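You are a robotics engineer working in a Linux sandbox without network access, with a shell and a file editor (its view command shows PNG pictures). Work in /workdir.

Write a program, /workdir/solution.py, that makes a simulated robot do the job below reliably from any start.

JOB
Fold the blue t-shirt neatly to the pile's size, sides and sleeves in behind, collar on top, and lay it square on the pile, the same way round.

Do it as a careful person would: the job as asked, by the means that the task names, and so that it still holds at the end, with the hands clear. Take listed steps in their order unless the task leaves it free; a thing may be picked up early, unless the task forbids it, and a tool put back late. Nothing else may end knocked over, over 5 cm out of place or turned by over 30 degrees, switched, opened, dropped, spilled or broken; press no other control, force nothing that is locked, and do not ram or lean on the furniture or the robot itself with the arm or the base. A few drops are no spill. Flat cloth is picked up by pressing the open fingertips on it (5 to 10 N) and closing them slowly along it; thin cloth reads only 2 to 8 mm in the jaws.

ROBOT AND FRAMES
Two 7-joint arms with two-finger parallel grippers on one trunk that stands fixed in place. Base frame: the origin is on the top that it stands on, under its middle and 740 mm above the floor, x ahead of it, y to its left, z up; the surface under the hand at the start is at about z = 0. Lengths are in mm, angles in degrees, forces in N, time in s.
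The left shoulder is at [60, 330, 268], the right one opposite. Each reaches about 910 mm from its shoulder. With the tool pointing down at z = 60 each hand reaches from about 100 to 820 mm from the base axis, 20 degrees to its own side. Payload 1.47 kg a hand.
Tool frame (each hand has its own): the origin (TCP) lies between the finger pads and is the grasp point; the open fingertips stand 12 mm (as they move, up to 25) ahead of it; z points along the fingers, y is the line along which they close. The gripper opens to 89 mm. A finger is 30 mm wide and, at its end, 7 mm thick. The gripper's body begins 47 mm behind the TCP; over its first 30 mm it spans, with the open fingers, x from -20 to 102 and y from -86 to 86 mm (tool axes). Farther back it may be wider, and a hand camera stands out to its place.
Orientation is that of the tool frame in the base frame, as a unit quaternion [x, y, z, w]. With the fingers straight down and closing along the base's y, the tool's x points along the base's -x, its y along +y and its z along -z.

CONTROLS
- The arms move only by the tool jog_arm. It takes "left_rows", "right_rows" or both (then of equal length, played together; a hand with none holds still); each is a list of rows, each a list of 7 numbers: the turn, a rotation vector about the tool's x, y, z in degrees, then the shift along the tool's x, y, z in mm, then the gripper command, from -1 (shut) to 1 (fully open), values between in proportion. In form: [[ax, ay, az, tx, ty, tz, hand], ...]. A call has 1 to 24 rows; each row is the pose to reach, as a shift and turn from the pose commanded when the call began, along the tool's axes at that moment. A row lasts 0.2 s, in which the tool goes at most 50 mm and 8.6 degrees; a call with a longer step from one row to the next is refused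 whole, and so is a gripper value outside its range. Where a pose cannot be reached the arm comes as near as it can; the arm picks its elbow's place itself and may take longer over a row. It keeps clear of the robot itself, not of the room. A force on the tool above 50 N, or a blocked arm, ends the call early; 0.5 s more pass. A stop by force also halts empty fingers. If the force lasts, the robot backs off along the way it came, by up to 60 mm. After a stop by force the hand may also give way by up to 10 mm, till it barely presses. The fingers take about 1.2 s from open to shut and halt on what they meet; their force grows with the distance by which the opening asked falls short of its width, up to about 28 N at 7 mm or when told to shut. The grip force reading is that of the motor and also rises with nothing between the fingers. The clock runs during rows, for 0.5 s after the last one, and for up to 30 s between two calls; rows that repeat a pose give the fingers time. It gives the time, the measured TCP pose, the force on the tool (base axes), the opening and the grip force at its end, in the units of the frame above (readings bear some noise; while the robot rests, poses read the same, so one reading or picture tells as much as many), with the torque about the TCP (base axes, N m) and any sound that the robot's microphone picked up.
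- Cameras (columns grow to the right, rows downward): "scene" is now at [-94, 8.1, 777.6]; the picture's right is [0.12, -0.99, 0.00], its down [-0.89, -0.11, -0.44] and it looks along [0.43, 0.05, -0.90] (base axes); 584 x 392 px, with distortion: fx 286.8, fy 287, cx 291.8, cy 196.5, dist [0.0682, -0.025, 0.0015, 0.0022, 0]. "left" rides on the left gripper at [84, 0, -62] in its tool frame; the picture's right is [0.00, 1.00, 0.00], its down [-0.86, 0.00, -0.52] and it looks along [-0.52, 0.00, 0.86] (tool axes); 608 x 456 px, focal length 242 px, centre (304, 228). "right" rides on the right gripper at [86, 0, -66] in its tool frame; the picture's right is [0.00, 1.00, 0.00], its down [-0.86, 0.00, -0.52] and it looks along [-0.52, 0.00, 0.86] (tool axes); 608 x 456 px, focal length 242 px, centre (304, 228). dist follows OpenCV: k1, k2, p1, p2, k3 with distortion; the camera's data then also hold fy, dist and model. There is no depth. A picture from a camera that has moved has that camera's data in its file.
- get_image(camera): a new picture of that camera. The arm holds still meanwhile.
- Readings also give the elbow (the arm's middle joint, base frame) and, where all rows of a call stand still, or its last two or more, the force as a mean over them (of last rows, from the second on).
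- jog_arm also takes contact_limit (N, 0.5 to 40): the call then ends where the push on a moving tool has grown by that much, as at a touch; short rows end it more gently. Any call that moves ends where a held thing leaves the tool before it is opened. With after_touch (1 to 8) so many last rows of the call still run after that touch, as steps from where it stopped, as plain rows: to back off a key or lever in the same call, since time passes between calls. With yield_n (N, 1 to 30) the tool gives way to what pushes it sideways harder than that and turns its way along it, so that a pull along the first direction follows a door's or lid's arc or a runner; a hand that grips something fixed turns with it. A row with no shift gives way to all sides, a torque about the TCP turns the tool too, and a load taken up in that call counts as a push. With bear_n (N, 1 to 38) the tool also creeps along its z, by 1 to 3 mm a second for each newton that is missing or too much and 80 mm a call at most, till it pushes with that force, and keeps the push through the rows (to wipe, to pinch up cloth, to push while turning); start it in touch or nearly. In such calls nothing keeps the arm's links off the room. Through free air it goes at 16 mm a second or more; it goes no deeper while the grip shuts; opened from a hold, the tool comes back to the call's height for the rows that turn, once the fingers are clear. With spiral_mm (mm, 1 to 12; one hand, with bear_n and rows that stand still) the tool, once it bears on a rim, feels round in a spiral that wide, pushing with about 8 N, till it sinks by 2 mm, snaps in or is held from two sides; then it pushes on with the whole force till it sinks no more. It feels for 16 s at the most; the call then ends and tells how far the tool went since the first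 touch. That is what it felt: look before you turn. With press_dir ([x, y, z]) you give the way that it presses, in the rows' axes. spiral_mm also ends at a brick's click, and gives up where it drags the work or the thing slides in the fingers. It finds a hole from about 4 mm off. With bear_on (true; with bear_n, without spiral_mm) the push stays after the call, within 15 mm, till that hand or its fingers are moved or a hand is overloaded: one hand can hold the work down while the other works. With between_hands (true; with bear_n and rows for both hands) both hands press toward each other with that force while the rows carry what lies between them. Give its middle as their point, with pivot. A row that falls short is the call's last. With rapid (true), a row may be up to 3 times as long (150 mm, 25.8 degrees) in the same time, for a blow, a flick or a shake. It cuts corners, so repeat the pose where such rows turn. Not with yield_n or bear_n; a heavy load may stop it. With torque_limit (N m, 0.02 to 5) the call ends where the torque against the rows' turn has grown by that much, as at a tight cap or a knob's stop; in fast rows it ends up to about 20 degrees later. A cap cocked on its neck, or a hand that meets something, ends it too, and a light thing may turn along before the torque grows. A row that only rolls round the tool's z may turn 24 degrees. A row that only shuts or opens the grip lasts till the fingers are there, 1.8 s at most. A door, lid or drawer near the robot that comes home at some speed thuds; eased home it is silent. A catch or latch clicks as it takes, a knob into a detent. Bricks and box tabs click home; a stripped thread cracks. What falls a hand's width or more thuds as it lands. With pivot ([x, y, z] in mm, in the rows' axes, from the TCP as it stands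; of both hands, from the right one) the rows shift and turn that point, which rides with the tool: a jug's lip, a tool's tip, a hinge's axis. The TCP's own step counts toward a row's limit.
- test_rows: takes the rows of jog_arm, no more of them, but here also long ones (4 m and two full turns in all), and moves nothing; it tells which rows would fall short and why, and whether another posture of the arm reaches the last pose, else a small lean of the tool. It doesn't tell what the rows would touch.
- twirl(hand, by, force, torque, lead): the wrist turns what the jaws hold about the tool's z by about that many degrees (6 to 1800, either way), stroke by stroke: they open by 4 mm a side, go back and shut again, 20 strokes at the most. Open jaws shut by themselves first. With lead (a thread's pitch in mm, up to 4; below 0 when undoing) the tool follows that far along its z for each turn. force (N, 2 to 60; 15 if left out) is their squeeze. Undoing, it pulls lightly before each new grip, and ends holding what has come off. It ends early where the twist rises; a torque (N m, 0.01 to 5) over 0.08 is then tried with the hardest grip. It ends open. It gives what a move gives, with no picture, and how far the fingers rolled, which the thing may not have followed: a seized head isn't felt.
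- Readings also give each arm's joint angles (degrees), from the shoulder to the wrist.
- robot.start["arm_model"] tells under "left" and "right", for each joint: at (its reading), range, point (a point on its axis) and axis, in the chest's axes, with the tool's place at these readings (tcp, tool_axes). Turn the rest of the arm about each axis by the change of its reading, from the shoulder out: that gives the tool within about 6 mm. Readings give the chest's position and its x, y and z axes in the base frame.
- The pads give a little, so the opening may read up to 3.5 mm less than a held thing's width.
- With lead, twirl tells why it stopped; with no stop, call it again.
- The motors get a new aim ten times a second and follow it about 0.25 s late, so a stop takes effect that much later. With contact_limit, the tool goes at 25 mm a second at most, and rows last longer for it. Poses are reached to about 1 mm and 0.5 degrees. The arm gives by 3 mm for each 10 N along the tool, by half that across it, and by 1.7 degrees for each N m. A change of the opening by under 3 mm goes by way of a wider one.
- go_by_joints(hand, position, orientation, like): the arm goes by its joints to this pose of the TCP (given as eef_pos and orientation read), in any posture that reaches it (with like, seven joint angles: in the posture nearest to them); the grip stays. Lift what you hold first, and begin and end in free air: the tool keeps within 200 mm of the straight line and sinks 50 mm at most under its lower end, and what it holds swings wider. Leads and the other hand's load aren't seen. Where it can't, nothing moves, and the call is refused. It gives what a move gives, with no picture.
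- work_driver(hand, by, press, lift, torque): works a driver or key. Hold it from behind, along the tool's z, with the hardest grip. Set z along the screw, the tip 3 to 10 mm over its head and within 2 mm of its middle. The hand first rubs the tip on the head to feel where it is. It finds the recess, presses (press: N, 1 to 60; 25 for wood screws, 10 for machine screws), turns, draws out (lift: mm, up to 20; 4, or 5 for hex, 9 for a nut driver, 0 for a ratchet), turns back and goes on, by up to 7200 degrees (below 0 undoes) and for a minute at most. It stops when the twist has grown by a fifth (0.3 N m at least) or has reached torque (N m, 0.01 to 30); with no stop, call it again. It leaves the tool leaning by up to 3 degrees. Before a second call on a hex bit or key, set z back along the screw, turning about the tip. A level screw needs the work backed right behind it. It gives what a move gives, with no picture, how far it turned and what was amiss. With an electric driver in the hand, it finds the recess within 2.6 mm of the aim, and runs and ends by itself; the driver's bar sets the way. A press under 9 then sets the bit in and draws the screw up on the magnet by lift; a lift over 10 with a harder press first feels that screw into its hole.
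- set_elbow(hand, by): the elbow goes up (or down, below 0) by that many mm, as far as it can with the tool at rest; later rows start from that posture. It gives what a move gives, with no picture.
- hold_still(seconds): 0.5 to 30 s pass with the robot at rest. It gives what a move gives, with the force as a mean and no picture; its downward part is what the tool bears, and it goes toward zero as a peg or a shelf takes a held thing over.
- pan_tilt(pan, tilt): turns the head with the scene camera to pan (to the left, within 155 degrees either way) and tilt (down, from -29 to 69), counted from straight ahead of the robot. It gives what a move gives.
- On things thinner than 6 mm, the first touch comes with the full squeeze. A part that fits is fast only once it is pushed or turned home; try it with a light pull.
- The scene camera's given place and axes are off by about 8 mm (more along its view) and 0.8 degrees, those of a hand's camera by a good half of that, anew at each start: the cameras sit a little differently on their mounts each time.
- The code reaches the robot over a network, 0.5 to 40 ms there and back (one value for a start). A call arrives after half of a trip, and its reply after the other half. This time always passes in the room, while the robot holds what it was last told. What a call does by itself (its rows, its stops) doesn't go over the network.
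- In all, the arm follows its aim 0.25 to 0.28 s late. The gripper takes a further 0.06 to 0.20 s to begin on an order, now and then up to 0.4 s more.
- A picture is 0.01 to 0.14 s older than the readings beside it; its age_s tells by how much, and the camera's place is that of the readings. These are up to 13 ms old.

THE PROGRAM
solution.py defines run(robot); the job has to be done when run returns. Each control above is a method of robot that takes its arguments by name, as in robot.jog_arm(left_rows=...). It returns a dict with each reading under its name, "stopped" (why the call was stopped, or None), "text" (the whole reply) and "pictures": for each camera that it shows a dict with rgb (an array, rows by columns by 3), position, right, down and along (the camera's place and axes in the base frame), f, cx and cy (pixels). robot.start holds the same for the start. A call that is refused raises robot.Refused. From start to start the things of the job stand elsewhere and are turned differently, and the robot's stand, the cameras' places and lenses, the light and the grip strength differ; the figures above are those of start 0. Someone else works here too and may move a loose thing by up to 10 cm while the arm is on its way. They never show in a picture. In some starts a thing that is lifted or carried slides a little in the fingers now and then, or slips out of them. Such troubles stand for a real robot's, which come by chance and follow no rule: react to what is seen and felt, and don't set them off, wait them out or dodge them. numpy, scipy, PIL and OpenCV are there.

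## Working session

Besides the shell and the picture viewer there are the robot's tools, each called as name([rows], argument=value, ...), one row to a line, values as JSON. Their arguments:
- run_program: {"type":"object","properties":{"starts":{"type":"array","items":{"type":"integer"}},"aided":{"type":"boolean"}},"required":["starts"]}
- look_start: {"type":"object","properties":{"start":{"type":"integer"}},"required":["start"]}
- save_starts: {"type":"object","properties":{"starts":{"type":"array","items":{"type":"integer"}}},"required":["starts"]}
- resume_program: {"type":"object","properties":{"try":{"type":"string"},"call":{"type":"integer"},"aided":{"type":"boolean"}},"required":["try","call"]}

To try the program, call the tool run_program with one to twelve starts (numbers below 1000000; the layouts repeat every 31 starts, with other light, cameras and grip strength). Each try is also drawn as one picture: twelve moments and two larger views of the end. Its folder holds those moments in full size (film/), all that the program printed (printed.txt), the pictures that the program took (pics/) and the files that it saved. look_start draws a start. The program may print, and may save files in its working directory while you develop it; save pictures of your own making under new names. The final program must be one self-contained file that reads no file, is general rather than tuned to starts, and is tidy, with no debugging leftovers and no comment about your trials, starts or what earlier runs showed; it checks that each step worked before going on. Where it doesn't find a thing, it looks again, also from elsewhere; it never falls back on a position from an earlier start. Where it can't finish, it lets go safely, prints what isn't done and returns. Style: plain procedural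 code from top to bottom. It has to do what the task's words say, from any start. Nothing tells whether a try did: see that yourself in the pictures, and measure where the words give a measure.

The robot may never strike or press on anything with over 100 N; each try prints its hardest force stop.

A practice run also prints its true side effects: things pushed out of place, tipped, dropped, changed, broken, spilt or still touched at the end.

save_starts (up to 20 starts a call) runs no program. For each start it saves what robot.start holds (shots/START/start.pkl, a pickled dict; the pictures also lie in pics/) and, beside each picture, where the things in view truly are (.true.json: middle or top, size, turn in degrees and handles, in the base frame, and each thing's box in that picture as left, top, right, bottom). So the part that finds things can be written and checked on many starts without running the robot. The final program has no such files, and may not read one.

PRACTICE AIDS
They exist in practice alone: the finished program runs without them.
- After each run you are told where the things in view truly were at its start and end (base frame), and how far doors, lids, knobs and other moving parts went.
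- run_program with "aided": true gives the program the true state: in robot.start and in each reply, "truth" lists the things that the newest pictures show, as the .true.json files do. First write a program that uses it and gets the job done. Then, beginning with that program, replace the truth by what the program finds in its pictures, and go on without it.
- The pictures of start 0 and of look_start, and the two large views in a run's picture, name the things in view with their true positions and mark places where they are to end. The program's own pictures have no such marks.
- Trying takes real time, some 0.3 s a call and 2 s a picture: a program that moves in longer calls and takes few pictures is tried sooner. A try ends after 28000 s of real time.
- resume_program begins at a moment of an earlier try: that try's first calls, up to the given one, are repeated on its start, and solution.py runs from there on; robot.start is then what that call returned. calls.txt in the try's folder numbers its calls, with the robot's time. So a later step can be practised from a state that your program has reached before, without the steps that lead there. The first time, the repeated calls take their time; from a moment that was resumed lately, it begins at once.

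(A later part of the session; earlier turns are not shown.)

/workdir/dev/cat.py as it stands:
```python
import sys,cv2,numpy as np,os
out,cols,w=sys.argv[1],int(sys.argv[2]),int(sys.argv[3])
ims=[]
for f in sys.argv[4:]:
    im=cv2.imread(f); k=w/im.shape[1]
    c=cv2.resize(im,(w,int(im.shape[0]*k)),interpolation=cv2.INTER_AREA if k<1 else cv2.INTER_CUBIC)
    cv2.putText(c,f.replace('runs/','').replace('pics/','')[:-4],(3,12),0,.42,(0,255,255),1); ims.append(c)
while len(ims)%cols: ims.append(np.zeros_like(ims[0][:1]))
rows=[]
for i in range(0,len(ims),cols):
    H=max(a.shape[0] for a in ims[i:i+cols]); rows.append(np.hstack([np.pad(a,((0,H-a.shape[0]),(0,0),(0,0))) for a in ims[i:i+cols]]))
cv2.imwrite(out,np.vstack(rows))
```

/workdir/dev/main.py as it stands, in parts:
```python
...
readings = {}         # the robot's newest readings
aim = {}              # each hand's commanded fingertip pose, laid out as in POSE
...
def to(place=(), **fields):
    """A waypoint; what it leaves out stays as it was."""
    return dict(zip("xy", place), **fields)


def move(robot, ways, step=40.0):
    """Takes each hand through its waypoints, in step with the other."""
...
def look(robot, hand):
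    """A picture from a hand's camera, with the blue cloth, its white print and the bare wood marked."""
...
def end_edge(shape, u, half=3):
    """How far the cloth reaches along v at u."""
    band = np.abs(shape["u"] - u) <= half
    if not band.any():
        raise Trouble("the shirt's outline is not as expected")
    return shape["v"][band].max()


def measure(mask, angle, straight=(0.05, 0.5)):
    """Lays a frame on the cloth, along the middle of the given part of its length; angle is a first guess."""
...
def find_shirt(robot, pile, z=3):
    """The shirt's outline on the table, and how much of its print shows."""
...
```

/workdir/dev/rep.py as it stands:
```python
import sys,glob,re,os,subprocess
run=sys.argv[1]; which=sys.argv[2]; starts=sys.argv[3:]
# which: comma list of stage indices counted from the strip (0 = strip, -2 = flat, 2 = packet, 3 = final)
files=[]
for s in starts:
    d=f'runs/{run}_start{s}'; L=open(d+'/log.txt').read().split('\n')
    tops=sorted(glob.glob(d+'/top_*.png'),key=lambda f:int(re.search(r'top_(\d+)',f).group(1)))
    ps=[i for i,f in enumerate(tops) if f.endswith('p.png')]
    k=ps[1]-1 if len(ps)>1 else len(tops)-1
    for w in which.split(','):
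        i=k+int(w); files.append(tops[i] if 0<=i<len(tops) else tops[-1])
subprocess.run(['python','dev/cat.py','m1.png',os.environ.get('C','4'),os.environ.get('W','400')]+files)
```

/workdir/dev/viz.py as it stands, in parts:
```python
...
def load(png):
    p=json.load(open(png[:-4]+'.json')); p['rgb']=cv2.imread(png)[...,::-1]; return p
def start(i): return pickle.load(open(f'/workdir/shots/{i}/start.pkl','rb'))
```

```bash
cd /workdir && for s in 19 0 5 8; do echo "== $s"; cut -c1-230 runs/023_start$s/log.txt; tail -n 4 runs/023_start$s/joints.txt; done
```

```text
== 19
first [89,-41] 23.6 [395,296,126459] far 552.0 [-2.2  1.9  5.6 -0.1  0.1 -0.1] [ -1.2  -4.4 -11.4   0.1   0.5  -0.2]
pile 0 [235,484] 0.0 [192,174,54] T own[[29,99,2],[147,-178,2],[460,-131,3],[278,292,3]] neck[442,112,2] top9.0 cor[[278,292],[29,99],[147,-178],[460,-131]] c[276,41,2]
pinch 62.5 [316,225,2] w3.0 [439,-56,2] w3.3
shirt 1 [322,6] [383,452] 2.5 area 119222 white 0 T own[[507,154,2],[511,-138,11],[219,-219,5],[202,219,12]] neck[143,-1,2] top22.0 cor[[507,154],[202,219],[219,-219],[511,-138]] c[309,3,3]
pinch 100.0 [218,192,3] w3.7 [478,127,2] w3.1
shirt 2 [326,-64] [385,312] 2.7 area 91060 white 0 T own[[508,46,10],[511,-134,12],[224,-220,6],[219,-35,18]] neck[143,1,2] top39.0 cor[[507,98],[145,72],[224,-220],[511,-134]] c[312,-20,6]
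pinch 128.4 [484,-106,2] w3.6 [247,-189,2] w3.8
shirt 3 [325,2] [385,182] 1.2 area 65514 white 0 T own[[510,44,10],[502,-45,26],[228,35,22],[218,-37,12]] neck[143,0,2] top35.0 cor[[510,97],[144,75],[151,-80],[510,-81]] c[313,2,8]
pinch 168.3 [172,65,4] w3.5 [176,-67,4] w6.3
pile 4 [236,484] 0.0 [191,173,54] T own[[511,46,10],[501,-34,14],[443,39,7],[452,-29,12]] neck[521,4,12] top38.0 cor[[511,97],[347,88],[349,-85],[511,-86]] c[430,7,13]
shirt 5 [440,7] [189,183] 0.8 area 32200 white 1919 T own[[511,46,10],[501,-34,14],[443,39,7],[452,-29,12]] neck[521,4,12] top38.0 cor[[511,97],[347,88],[349,-85],[511,-86]] c[430,7,13]
pinch 218.1 [480,65,7] w7.1 [484,-50,7] w6.2
end [178,544,217,180,-15,-18,0] [8,-42,-52,134,-24,99,-28] [184,425,221,0,-15,34,0] [50,43,38,75,-2,39,-106]
218.1 jog [482,72,31][28,21,0,129,38,27,-4]w7.1 [485,-57,30][7,24,23,128,20,22,-172]w6.2
221.9 jog [350,71,268][32,-25,2,138,18,58,27]w6.3 [352,-62,271][5,-27,26,136,30,63,-165]w6.2
227.2 jog [234,550,273][16,-35,-53,125,-18,100,-26]w6.3 [236,411,267][49,46,38,65,-2,47,-109]w6.2
229.0 jog [185,552,240][8,-42,-52,134,-24,99,-28]w6.3 [190,411,241][50,43,38,75,-2,39,-106]w6.2
== 0
first [102,-38] 2.4 [396,296,126430] far 598.0 [  2.5  -0.3 -13.4   0.1   0.   -0.2] [-2.1  0.2 -4.9  0.4 -0.1 -0.2]
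pile 0 [285,383] 0.7 [191,173,56] T own[[95,112,2],[109,-189,2],[418,-255,3],[398,205,3]] neck[487,-22,2] top9.0 cor[[398,205],[95,112],[109,-189],[418,-255]] c[307,-30,2]
pinch 57.9 [409,128,2] w3.8 [422,-178,2] w4.1
shirt 1 [377,-5] [451,361] 89.4 area 112956 white 0 T own[[557,143,2],[553,-153,7],[251,-223,11],[264,217,8]] neck[251,-4,20] top49.0 cor[[557,143],[264,217],[251,-223],[553,-153]] c[356,-3,4]
shirt 2 [364,-6] [451,391] 88.7 area 120798 white 0 T own[[557,143,2],[552,-153,7],[251,-223,11],[264,218,8]] neck[180,0,2] top18.0 cor[[557,143],[264,218],[251,-223],[552,-153]] c[354,-3,3]
pinch 126.9 [284,187,2] w2.9 [526,116,2] w2.4
shirt 3 [365,-71] [392,313] 0.8 area 92719 white 0 T own[[552,46,20],[553,-153,6],[254,-223,11],[270,-36,20]] neck[183,4,2] top30.0 cor[[555,87],[184,66],[263,-232],[553,-153]] c[357,-27,5]
pinch 153.8 [525,-124,2] w3.4 [271,-194,2] w3.0
shirt 4 [367,-4] [393,181] 1.0 area 65656 white 0 T own[[553,49,20],[552,-47,21],[263,31,20],[272,-36,14]] neck[184,1,2] top31.0 cor[[555,89],[184,63],[188,-73],[557,-93]] c[359,-3,7]
pinch 191.5 [216,62,4] w0.1 [216,-70,4] w3.6
end [216,62,4,270,0,0,0] [19,-5,43,162,9,22,143] [216,-70,4,-270,0,0,0] [19,-6,42,162,12,23,140]
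186.6 jog [198,64,70][28,-18,39,162,21,35,138]w39.8 [196,-72,70][28,-20,38,163,22,35,136]w40.4
188.4 jog [192,61,31][23,-8,44,163,14,23,144]w39.8 [197,-69,33][23,-10,43,164,16,23,141]w40.4
189.5 jog [196,62,28][22,-7,45,163,12,22,145]w40.3 [198,-69,28][22,-8,44,164,14,22,142]w40.4
191.5 jog [216,62,29][19,-5,43,162,9,22,143]w0.1 [216,-69,29][19,-6,42,162,12,23,140]w3.6
== 5
first [120,-91] 7.6 [396,297,127361] far 600 [ 4.   3.  -0.2  0.3  0.1  0. ] [ 0.4  4.3 11.6  0.7  0.6  0.3]
pile 0 [286,384] 0.0 [192,174,56] T own[[100,60,2],[139,-239,3],[452,-279,3],[394,178,3]] neck[501,-41,2] top9.0 cor[[394,178],[100,60],[139,-239],[452,-279]] c[323,-63,2]
pinch 55.9 [413,103,2] w2.7 [453,-201,2] w3.2
shirt 1 [367,0] [388,453] 0.5 area 120415 white 0 T own[[558,151,2],[554,-146,5],[259,-220,9],[259,219,8]] neck[187,-4,2] top20.0 cor[[558,151],[259,219],[259,-220],[554,-146]] c[357,0,3]
pinch 93.9 [277,191,2] w3.5 [527,123,2] w3.5
shirt 2 [373,-66] [394,313] 3.5 area 92922 white 0 T own[[552,42,11],[555,-143,4],[262,-221,9],[269,-35,20]] neck[187,-1,2] top33.0 cor[[559,88],[186,66],[262,-221],[555,-143]] c[359,-24,5]
pinch 124.7 [527,-120,3] w2.5 [285,-194,2] w3.0
shirt 3 [370,-2] [187,392] 90.0 area 67391 white 0 T own[[555,40,11],[553,-63,30],[269,27,24],[269,-36,15]] neck[188,-1,2] top33.0 cor[[561,87],[187,65],[200,-82],[563,-69]] c[361,-3,7]
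pinch 162.6 [216,61,4] w0.1 [219,-71,4] w4.2
end [216,61,4,271,0,0,0] [20,-5,42,161,10,22,144] [219,-71,4,-269,0,0,0] [21,-6,41,163,12,22,139]
158.6 jog [195,61,69][28,-18,39,162,20,34,139]w39.9 [199,-72,68][28,-19,38,163,21,34,136]w40.1
159.5 jog [197,60,36][24,-8,42,162,14,25,144]w39.9 [199,-71,32][24,-9,41,164,16,24,139]w40.1
160.6 jog [198,60,29][22,-7,44,163,11,22,147]w40.7 [200,-71,28][23,-8,42,165,14,22,141]w40.7
162.6 jog [215,60,29][20,-5,42,161,10,22,144]w0.1 [218,-71,29][21,-6,41,163,12,22,139]w4.2
== 8
first [47,1] -9.6 [397,296,126144] far 598.0 [-2.8  4.4  0.5  0.1  0.3 -0.1] [ 1.4 -0.2  9.1  0.3  0.2  0.5]
pile 0 [285,383] 0.7 [190,173,56] T own[[74,150,2],[23,-146,3],[311,-277,3],[389,177,3]] neck[428,-63,2] top9.0 cor[[74,150],[23,-146],[311,-277],[389,177]] c[251,-33,2]
pinch 55.2 [384,99,2] w3.1 [332,-203,2] w3.2
shirt 1 [387,0] [334,454] 0.6 area 108739 white 0 T own[[552,149,2],[551,-148,9],[251,-220,11],[251,220,11]] neck[278,-2,7] top41.0 cor[[552,149],[251,220],[251,-220],[551,-148]] c[355,0,4]
STOP jog_arm 4] stops so far: 1, the hardest at 60 N stopped in row 10 (left hand): the force on the tool passed its limit at 60 N (the readings are from after the stop); the commanded pose is now the measured one
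end [479,0,-10,180,0,0,89] [36,30,7,117,-3,36,38] [201,5,14,3,3,2,80] [42,1,25,154,-8,22,-109]
90.9 jog [478,2,23][34,29,4,114,-3,37,40]w88.6 [400,-200,285][23,-22,-2,129,-1,73,-158]w88.3
92.2 jog [480,-1,15][35,31,4,113,-3,36,41]w88.6 [400,-200,285][23,-22,-2,129,-1,73,-158]w88.3
95.1 jog [480,-1,14][35,31,4,113,-3,36,41]w89.1 [319,-4,28][34,13,16,140,-8,28,-124]w79.7
97.4 jog [432,-15,6][36,30,7,117,-3,36,38]w91.4 [199,4,39][42,1,25,154,-8,22,-109]w79.7
```

View /workdir/runs/023_start8/film.png

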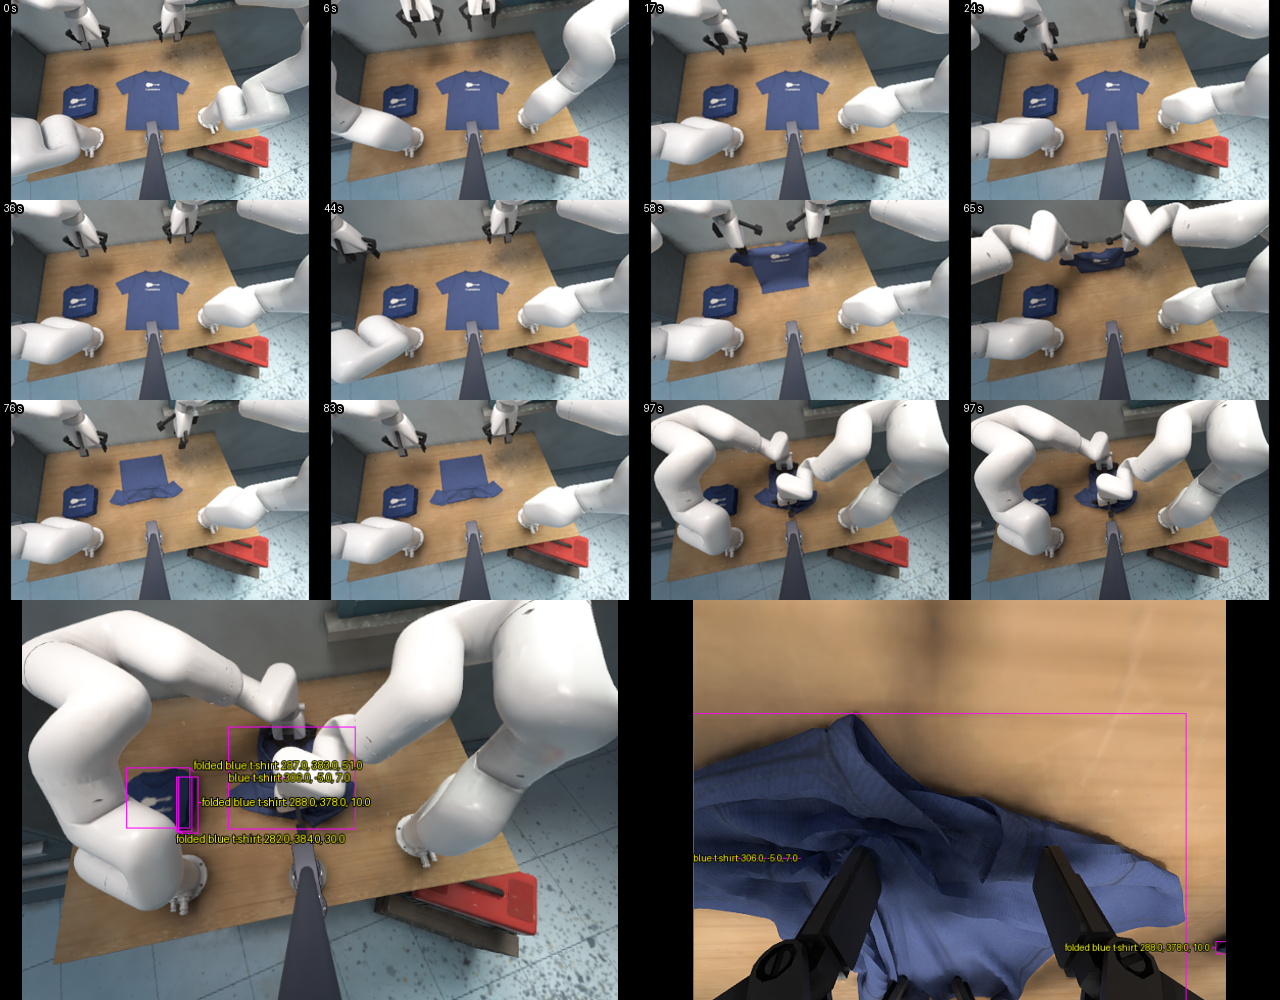

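```bash
cd /workdir && python dev/cat.py m1.png 3 430 runs/023_start8/top_1s.png runs/023_start0/top_1s.png runs/023_start10/top_1s.png runs/023_start0/top_4s.png runs/023_start5/top_3s.png runs/023_start19/top_3s.png; tail -n 5 runs/023_start8/calls.txt | cut -c1-400
```

```text
46 88.0 s go_by_joints
47 90.9 s jog_arm
48 92.2 s jog_arm
49 95.1 s jog_arm
50 97.4 s jog_arm
```

View /workdir/m1.png

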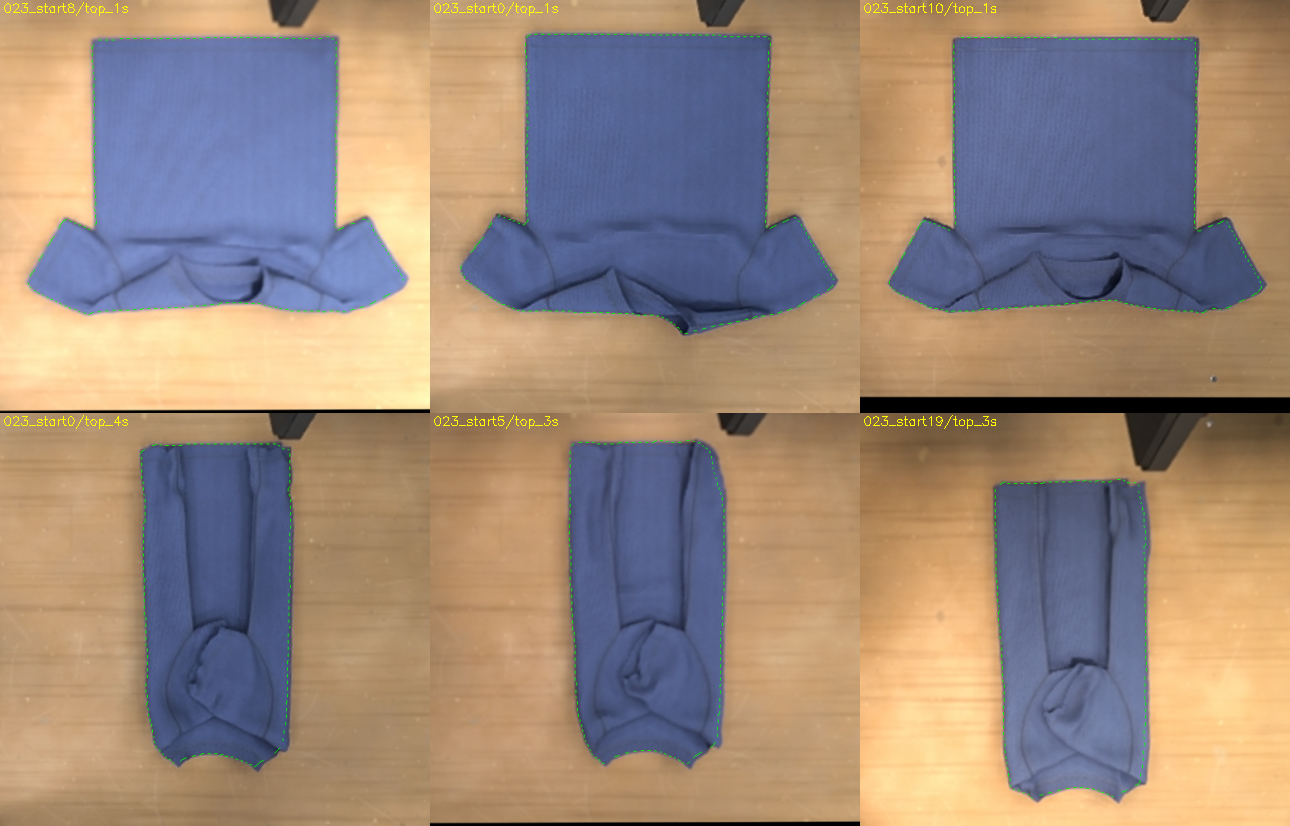

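```bash
cd /workdir && ls runs/023_start0/film runs/023_start0/pics | tail -n 30; python - <<'E'
import cv2,numpy as np
a=cv2.imread('runs/023_start0/film.png')[600:]; b=cv2.imread('runs/023_start5/film.png')[600:]
cv2.imwrite('m1.png',np.vstack([a,b]))
E
```

```text
037_right.json
037_right.png
054_left.json
054_left.png
055_right.json
055_right.png
073_left.json
073_left.png
074_right.json
074_right.png
081_left.json
081_left.png
082_right.json
082_right.png
097_left.json
097_left.png
098_right.json
098_right.png
105_left.json
105_left.png
106_right.json
106_right.png
120_left.json
120_left.png
121_right.json
121_right.png
127_left.json
127_left.png
128_right.json
128_right.png
```

View /workdir/m1.png

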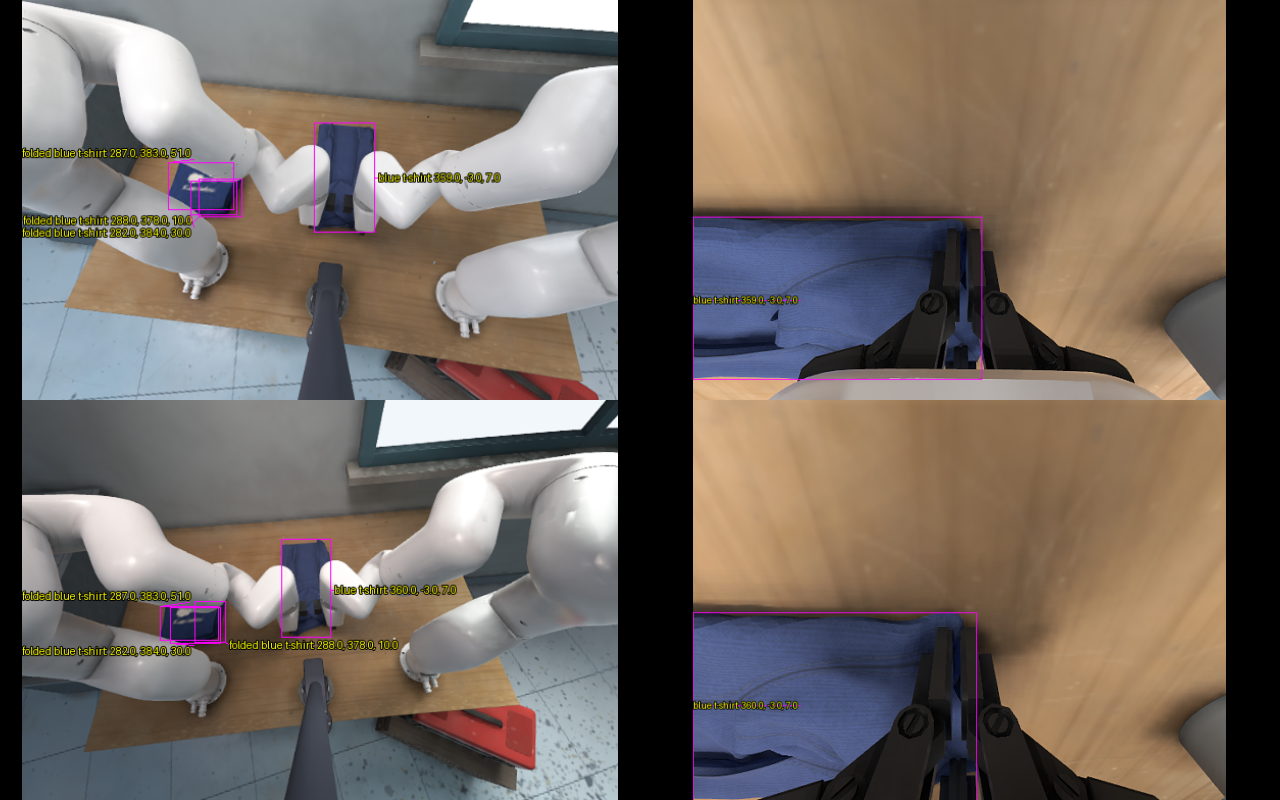

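```bash
cd /workdir && cat dev/res.py dev/x1.py | head -70; ls runs/023_start5/pics | tail -n 4; python dev/cat.py m1.png 2 600 runs/023_start0/pics/127_left.png runs/023_start0/pics/128_right.png $(ls runs/023_start5/pics/*left.png | tail -n 1) $(ls runs/023_start5/pics/*right.png | tail -n 1); tail -n 8 runs/023_start0/calls.txt
```

```text
def _run(robot):
    readings.update(robot.hold_still(seconds=0.5))
    for hand, s in SIDE.items():
        p = tool(hand)[0]; w = readings[hand + '_grip_width']
        aim[hand] = np.r_[measured_pose(hand, heading(p[:2] - ARM_BASE[hand]) + s * (readings[hand + '_joint angles'][6] + 175)), w if w > 16 else 0]
    room["far"] = 600
    mounts.update(zip(HANDS, np.array(MOUNTS, float).reshape(2, 6)))
    exp(robot)
MOUNTS=[0]*12
def exp(robot):
    pile=dict(middle=np.array([287,383.]))
    p=measure(find_shirt(robot,pile,10)[0],0,(.1,.9))
    go_clear(robot)
    for u in (-50,0,50):
        move(robot,{'right':[to(spot(p,14,u),z=70,grip=40),to(z=25)]})
        play(robot,{'right':[aim['right']]*8},bear_n=15); print(aim['right'])
        move(robot,{'right':[to(z=70)]})
    find_shirt(robot,pile,10)
111_left.json
111_left.png
112_right.json
112_right.png
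99 177.4 s go_by_joints
100 183.3 s go_by_joints
101 186.6 s jog_arm
102 186.7 s get_image
103 186.8 s get_image
104 188.4 s jog_arm
105 189.5 s jog_arm
106 191.5 s jog_arm
```

View /workdir/m1.png

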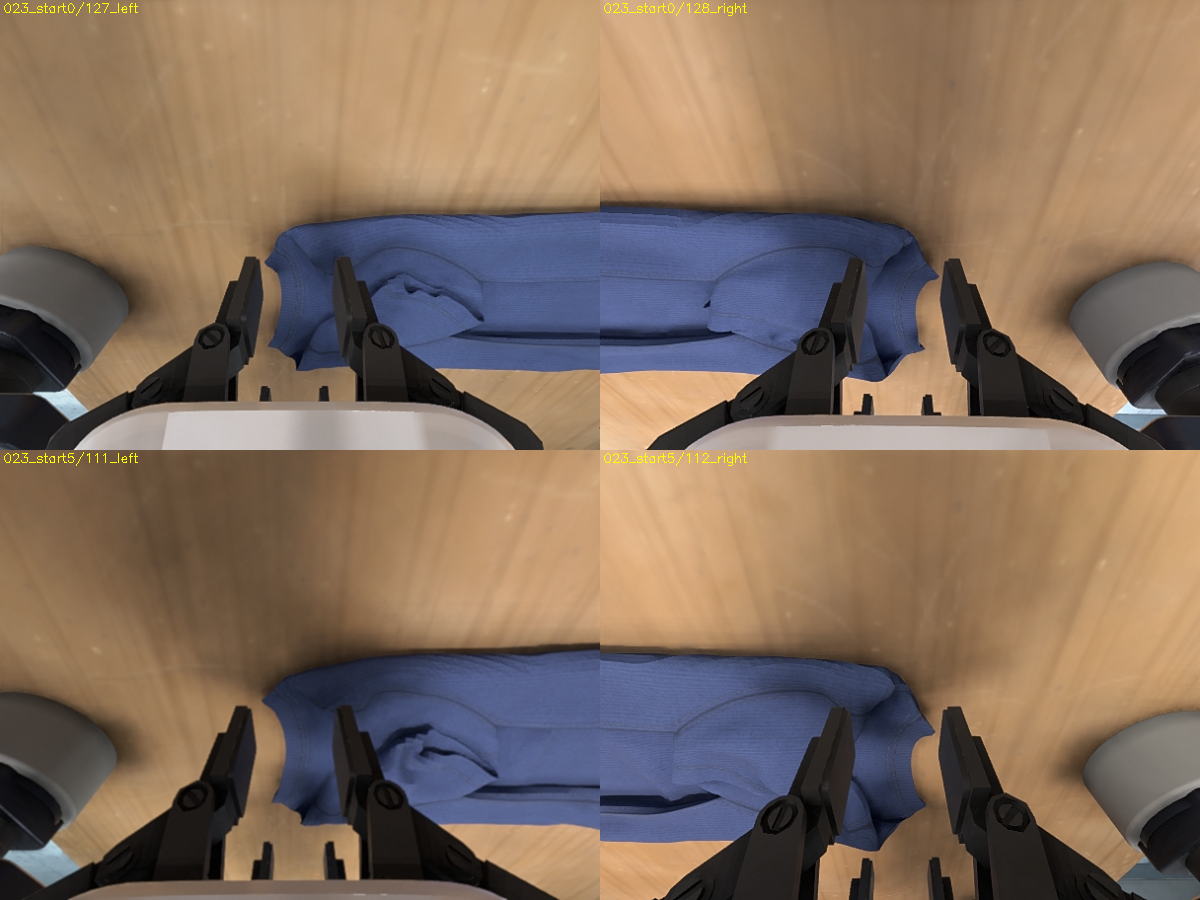

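```bash
cd /workdir && cat > dev/x1.py <<'E'
MOUNTS=[2.5,-0.3,-13.4,0.1,0,-0.2,-2.1,0.2,-4.9,0.4,-0.1,-0.2]
def exp(robot):
    look(robot,'left')
    move(robot,{'left':[to(grip=40),to(),to(),to(z=40)]},15)
    look(robot,'left')
    pile=dict(middle=np.array([287,383.]))
    move(robot,{'right':[to(grip=40),to(),to(),to(z=40)]},15)
    p=measure(find_shirt(robot,pile)[0],180,(.05,.85))
    for u in range(-90,91,10): 
        try: print(u, round(end_edge(p,u)), end=' | ')
        except Trouble: pass
E
cat dev/main.py dev/wrap.py dev/res.py dev/x1.py > solution.py
```

```text
(no output)
```

resume_program(try="023_start0", call=106, aided=true)

```text
start 0: the program ran to its end; ended at 215 s after 11 calls; force stops 0; side effects: none; picture: runs/024_start0/film.png
truly, at the start (base frame, mm): blue t-shirt middle [307.0, -30.0, 2.0], its own corners (two of the hem, then the upper outer ends) [[95.0, 112.0, 2.0], [109.0, -189.0, 2.0], [418.0, -255.0, 3.0], [398.0, 205.0, 3.0]], the middle of its top edge [487.0, -22.0, 2.0], 100% lying open; folded blue t-shirt middle [287.0, 383.0, 51.0], turned -90.0 degrees; folded blue t-shirt middle [282.0, 384.0, 30.0], turned -89.0 degrees; folded blue t-shirt middle [288.0, 378.0, 10.0], turned -91.0 degrees
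truly, at the end (base frame, mm): blue t-shirt middle [361.0, -5.0, 7.0], its own corners (two of the hem, then the upper outer ends) [[553.0, 49.0, 20.0], [552.0, -47.0, 20.0], [264.0, 28.0, 16.0], [278.0, -40.0, 14.0]], the middle of its top edge [192.0, -10.0, 2.0], 54% lying open; folded blue t-shirt middle [287.0, 383.0, 51.0], turned -90.0 degrees
-90 219 | -80 360 | -70 365 | -60 371 | -50 378 | -40 380 | -30 375 | -20 371 | -10 369 | 0 368 | 10 368 | 20 368 | 30 372 | 40 375 | 50 372 | 60 364 | 70 361 | 80 360 | 90 186 |
```

```bash
cd /workdir && ls runs/024_start0/pics/*.png; python dev/cat.py m1.png 3 430 $(ls runs/024_start0/pics/*left.png | tail -n 3 | head -n 2) runs/024_start0/top_0s.png
```

```text
runs/024_start0/pics/135_left.png
runs/024_start0/pics/137_left.png
runs/024_start0/pics/145_left.png
runs/024_start0/pics/146_right.png
```

View /workdir/m1.png

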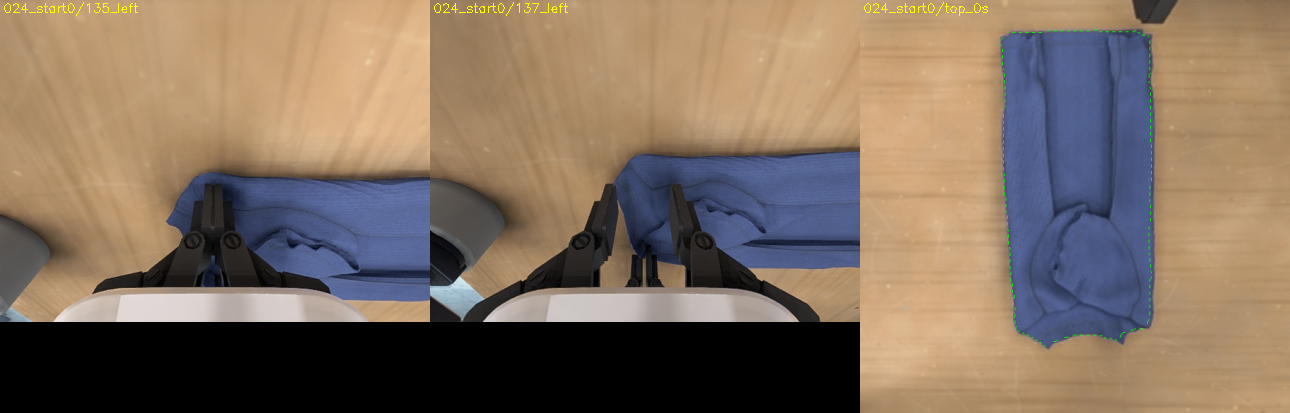

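```bash
cd /workdir && cat dev/kin.py | head -80; cat dev/clear.py | head -50; python - <<'E'
import pickle
s=pickle.load(open('shots/0/start.pkl','rb'))
print([j['range'] for j in s['arm_model']['left']['joints']] if 'joints' in s['arm_model']['left'] else s['arm_model']['left'])
E
```

```text
import numpy as np,pickle
from scipy.spatial.transform import Rotation as Rot
from scipy.optimize import least_squares
M=pickle.load(open('/workdir/shots/0/start.pkl','rb'))['arm_model']
DOWN=Rot.from_quat([0,1,0,0])
def down(yaw,tilt=(0,0,0)): return Rot.from_rotvec(np.radians(tilt))*Rot.from_euler('z',yaw,degrees=True)*DOWN
def fk(h,q,pts=False):
    m=M[h]; R=np.eye(3); t=np.zeros(3); P=[]
    Rs=Rot.from_rotvec(np.array(m['axis'])*np.radians(np.array(q)-m['at'])[:,None]).as_matrix()
    for i in range(7):
        p=np.array(m['point'][i]); P.append(R@p+t+[0,0,268])
        t=R@(p-Rs[i]@p)+t; R=R@Rs[i]
    out=R@np.array(m['tcp'])+t+[0,0,268], R@np.array(m['tool_axes']).T
    return (*out,np.array(P)) if pts else out
def ik(h,p,R,q0,w=0.02):
    lo,hi=np.array(M[h]['range']).T; q0=np.clip(q0,lo+1,hi-1)
    def f(q):
        a,B=fk(h,q); return np.r_[a-p,300*(Rot.from_matrix(B)*R.inv()).as_rotvec(),w*(q-q0)]
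    s=least_squares(f,q0,bounds=(lo,hi)); return np.round(s.x).astype(int),round(np.linalg.norm(s.fun[:6]),1)
import sys; sys.path.insert(0,'/workdir/dev')
from kin import *
SG={'left':1,'right':-1}
def solve(h,p,yaw,tilt=(0,0,0)):
    s=SG[h]; a=np.degrees(np.arctan2(p[1]-330*s,p[0]-60))
    j7=(s*(yaw-a)+5)%360-180
    return ik(h,np.array(p,float),down(yaw,tilt),np.array([-s*a,0,0,130,0,50,j7]))
def balls(h,q):
    t,R,P=fk(h,q,1); m=M[h]
    Rs=Rot.from_rotvec(np.array(m['axis'])*np.radians(np.array(q)-m['at'])[:,None]).as_matrix()
    A=Rs[0]@Rs[1]@Rs[2]@Rs[3]; a5=A@np.array(m['axis'][4]); 
    if a5@(P[3]-P[4])<0: a5=-a5
    segs=[(P[0]-[0,0,268],P[0],62),(P[0],P[2],55),(P[2],P[3],55),(P[3],P[4]+a5*300,55),(P[4]+a5*300,P[4],50),(P[4],t-R[:,2]*270,55),(t-R[:,2]*270,t-R[:,2]*90,45)]
    B=[np.r_[a+(b-a)*k,r] for a,b,r in segs for k in np.linspace(0,1,9)]
    B+=[np.r_[t+R@[x,y,z],r] for x,y,z,r in [(85,0,-70,25),(45,0,-90,25),(0,45,-60,20),(0,-45,-60,20)]]
    return np.array(B)
def clear(L,R):
    (ql,el),(qr,er)=solve('left',*L),solve('right',*R)
    a,b=balls('left',ql),balls('right',qr)
    d=(np.linalg.norm(a[:,None,:3]-b[None,:,:3],axis=2)-a[:,None,3]-b[None,:,3]).min()
    return f"gap{d:4.0f} e{max(el,er):2.0f} j4 {ql[3]},{qr[3]} j7 {ql[6]},{qr[6]}"
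def rz(a): 
    a=np.radians(a); return np.array([[np.cos(a),-np.sin(a)],[np.sin(a),np.cos(a)]])
if __name__=='__main__':
    for r in (200,210,220): print(r,solve('left',[60+r,330,27],180))
    for th,c in [(0,(360,0)),(-30,(345,-10)),(-45,(335,-20)),(-60,(340,-30)),(-90,(355,-20))]:
        P=lambda v,u,z=27:[*(np.array(c)+rz(th)@[200-v,u]),z]
        print('theta',th)
        for s in (1,-1):
            for nm,us,uh in (('grab',210,135),('lay',-15,55)):
                A,B=P(290,s*us),P(25,s*uh)
                L,R=(A,B) if th or s==1 else (B,A)
                print('  side',s,nm,np.round(L[:2]),np.round(R[:2]),clear((L,th),(R,th+180 if th else 0)))
        for nm,v,z,u in (('hang',-30,350,155),('laid',310,27,155),('wipe',365,27,155),('half0',365,27,65),('half1',35,35,65)):
            L,R=P(v,u,z),P(v,-u,z); print('  ',nm,np.round(L[:2]),np.round(R[:2]),clear((L,th-90),(R,th+90)))
{'at': [38.02, -18.21, -15.57, 129.61, -5.19, 68.05, -154.85], 'range': [[-175.0, 175.0], [-116.0, 118.0], [-175.0, 175.0], [-3.0, 181.0], [-175.0, 175.0], [-95.0, 178.0], [-175.0, 175.0]], 'point': [[60.0, 330.0, 0.0], [60.0, 330.0, 0.0], [-12.1, 386.4, 278.4], [34.4, 367.9, 294.2], [351.0, 227.0, 237.8], [351.0, 227.0, 237.8], [419.9, 194.7, 140.8]], 'axis': [[0.0, 0.0, -1.0], [0.616, 0.7877, 0.0], [0.2462, -0.1925, -0.9499], [0.3926, 0.9159, -0.0839], [-0.8396, 0.3941, 0.3737], [0.4249, 0.9052, 0.0], [0.0, 0.0, 1.0]], 'slides': [False, False, False, False, False, False, False], 'tcp': [419.9, 194.7, -9.0], 'tool_axes': [[-1.0, 0.0, 0.0], [0.0, 1.0, 0.0], [0.0, 0.0, -1.0]]}
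```

```bash
cd /workdir && cat > dev/x1.py <<'E'
MOUNTS=[-2.8,4.4,0.5,0.1,0.3,-0.1,1.4,-0.2,9.1,0.3,0.2,0.5]
def exp(robot):
    aim['right'][6]=80
    print(aim, readings['left_contact_force'], readings['right_contact_force'])
    for x in (280,250,220,190,170,150):
        move(robot,{'right':[to(x=x)]},20)
        print(x, readings['left_eef_pos'], readings['left_contact_force'], readings['right_contact_force'])
        look(robot,'right')
E
cat dev/main.py dev/wrap.py dev/res.py dev/x1.py > solution.py
```

```text
(no output)
```

resume_program(try="023_start8", call=49, aided=true)

```text
start 8: the program ran to its end; ended at 101 s after 10 calls; force stops 1, the hardest at 62 N; side effects: shop tee is still touched; picture: runs/025_start8/film.png
truly, at the start (base frame, mm): blue t-shirt middle [251.0, -33.0, 2.0], its own corners (two of the hem, then the upper outer ends) [[74.0, 150.0, 2.0], [23.0, -146.0, 3.0], [311.0, -277.0, 3.0], [389.0, 177.0, 3.0]], the middle of its top edge [428.0, -63.0, 2.0], 100% lying open; folded blue t-shirt middle [287.0, 383.0, 51.0], turned -90.0 degrees; folded blue t-shirt middle [282.0, 384.0, 30.0], turned -89.0 degrees; folded blue t-shirt middle [288.0, 378.0, 10.0], turned -91.0 degrees
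truly, at the end (base frame, mm): blue t-shirt middle [305.0, -6.0, 7.0], its own corners (two of the hem, then the upper outer ends) [[505.0, 73.0, 17.0], [458.0, -79.0, 9.0], [247.0, -190.0, 12.0], [281.0, 189.0, 14.0]], the middle of its top edge [141.0, 4.0, 16.0], 73% lying open; folded blue t-shirt middle [288.0, 378.0, 10.0], turned -91.0 degrees; folded blue t-shirt middle [282.0, 384.0, 30.0], turned -89.0 degrees; folded blue t-shirt middle [287.0, 383.0, 51.0], turned -90.0 degrees
{'left': array([ 4.79750149e+02, -1.24984945e+00, -1.05999000e+01,  1.80343774e+02,
        1.14934223e-01, -1.14246680e-01,  8.90000000e+01]), 'right': array([ 3.20049698e+02, -3.84970191e+00,  3.00010000e+00,  6.87541104e-01,
        1.13899833e-01,  1.15274882e-01,  8.00000000e+01])} [-2.9, 0.4, 7.2] [-0.1, 0.3, -0.4]
280 [478.2, -1.9, 13.9] [-3.8, -0.2, 6.5] [4.8, 0.8, 1.1]
250 [472.0, -4.4, 11.4] [-13.9, -1.1, 7.9] [14.3, 1.3, -1.1]
220 [461.6, -7.1, 7.9] [-26.9, -0.9, 9.2] [29.3, 0.3, -1.2]
190 [447.8, -10.4, 5.8] [-45.0, -1.2, 8.9] [48.2, 1.7, -2.1]
Traceback (most recent call last):
  File "solution.py", line 612, in run
    try: _run(_Spy(robot))
         ~~~~^^^^^^^^^^^^^
  File "solution.py", line 627, in _run
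    exp(robot)
    ~~~^^^^^^^
  File "solution.py", line 633, in exp
    move(robot,{'right':[to(x=x)]},20)
    ~~~~^^^^^^^^^^^^^^^^^^^^^^^^^^^^^^
  File "solution.py", line 114, in move
    play(robot, tracks)
    ~~~~^^^^^^^^^^^^^^^
  File "solution.py", line 93, in play
    raise Trouble(problem)
<run_path>.Trouble: stopped in row 1 (right hand): the force on the tool passed its limit at 62 N (the readings are from after the stop); the commanded pose is now the measured one
```

```bash
cd /workdir && ls runs/025_start8/pics/*.png runs/025_start8/film; python dev/cat.py m1.png 2 600 $(ls runs/025_start8/pics/*right.png | tail -n 4)
```

```text
runs/025_start8/pics/068_right.png
runs/025_start8/pics/070_right.png
runs/025_start8/pics/072_right.png
runs/025_start8/pics/074_right.png

runs/025_start8/film:
00_0s.png
01_6s.png
02_17s.png
03_24s.png
04_36s.png
05_44s.png
06_58s.png
07_65s.png
08_76s.png
09_83s.png
10_96s.png
11_101s.png
```

View /workdir/m1.png

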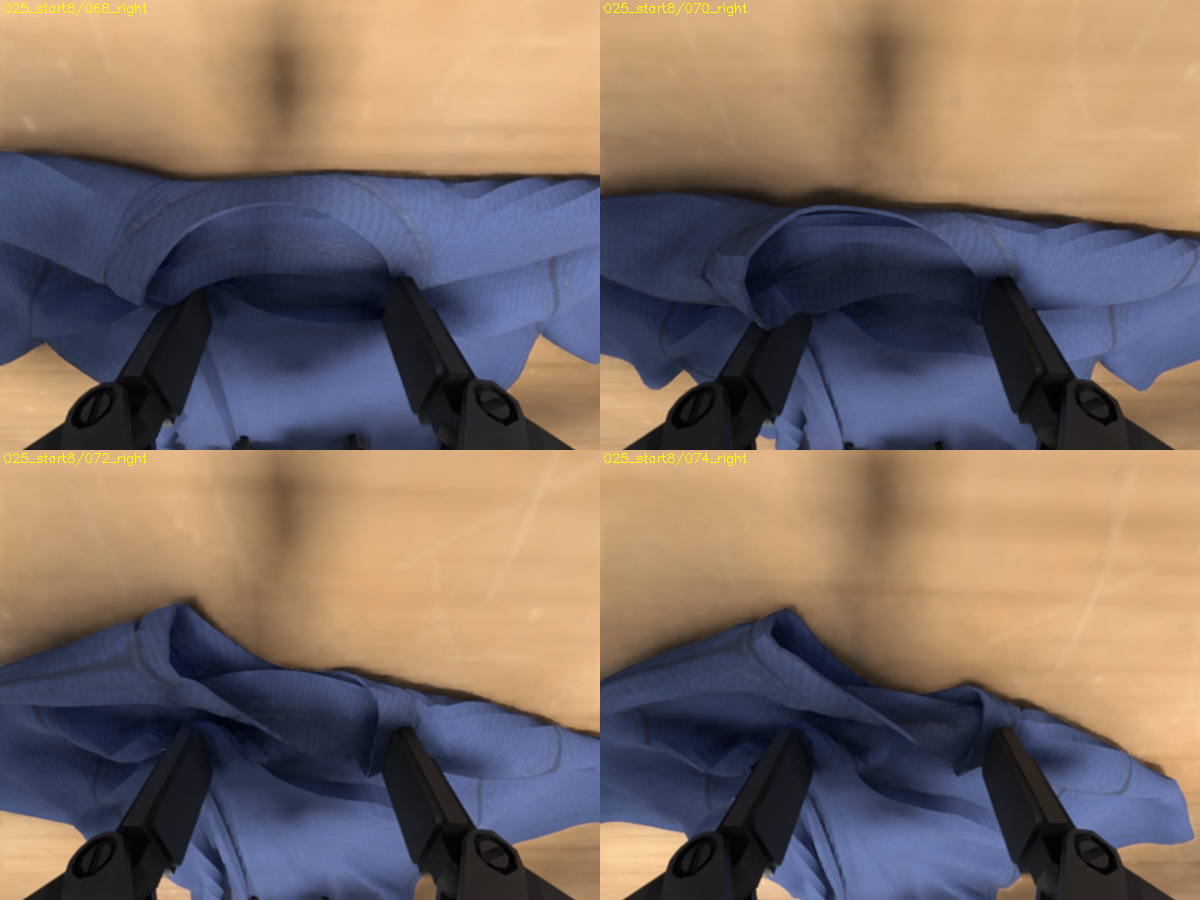

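```bash
cd /workdir && C=4 W=320 python dev/rep.py 023 2,3 11 25 10 17; for s in 11 25 10 17; do grep -a "^pile\|^shirt" runs/023_start$s/log.txt | tail -n 2 | cut -c1-260; done
```

```text
shirt 5 [478,-50] [189,189] 0.0 area 33303 white 2081 T own[[558,-13,10],[555,-103,9],[474,-18,5],[482,-84,9]] neck[561,-53,8] top34.0 cor[[562,43],[386,38],[385,-136],[557,-143]] c[469,-50,12]
pile 6 [287,331] -2.4 [187,183,86] T own[[365,378,71],[360,289,70],[277,366,66],[290,302,71]] neck[368,333,72] top98.0 cor[[364,418],[200,421],[199,246],[363,248]] c[277,334,74]
shirt 5 [487,-46] [194,182] 1.2 area 32508 white 1651 T own[[555,-11,9],[554,-86,9],[498,-10,9],[495,-81,11]] neck[572,-50,5] top36.0 cor[[559,43],[390,31],[391,-131],[567,-129]] c[477,-49,12]
pile 6 [285,335] -0.6 [183,177,90] T own[[350,369,71],[345,298,69],[290,371,74],[289,300,74]] neck[370,331,63] top102.0 cor[[204,424],[198,254],[360,256],[365,406]] c[276,334,76]
shirt 6 [493,-2] [186,181] 3.2 area 30997 white 1669 T own[[567,42,11],[569,-33,10],[494,19,5],[517,-42,14]] neck[574,6,8] top37.0 cor[[569,91],[401,76],[407,-86],[575,-89]] c[487,-2,13]
pile 7 [284,482] 0.0 [189,174,84] T own[[357,519,70],[355,451,71],[281,505,66],[304,439,75]] neck[369,484,65] top100.0 cor[[356,570],[202,565],[206,395],[364,405]] c[277,481,74]
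shirt 6 [480,-2] [188,193] 89.4 area 33186 white 2042 T own[[553,39,9],[549,-51,11],[489,17,5],[480,-37,10]] neck[567,-1,6] top38.0 cor[[557,90],[389,85],[388,-87],[552,-94]] c[470,-1,12]
pile 7 [285,489] -3.3 [184,182,90] T own[[355,523,70],[352,444,71],[288,509,66],[282,454,79]] neck[372,489,63] top100.0 cor[[200,578],[195,406],[358,400],[374,562]] c[275,489,75]
```

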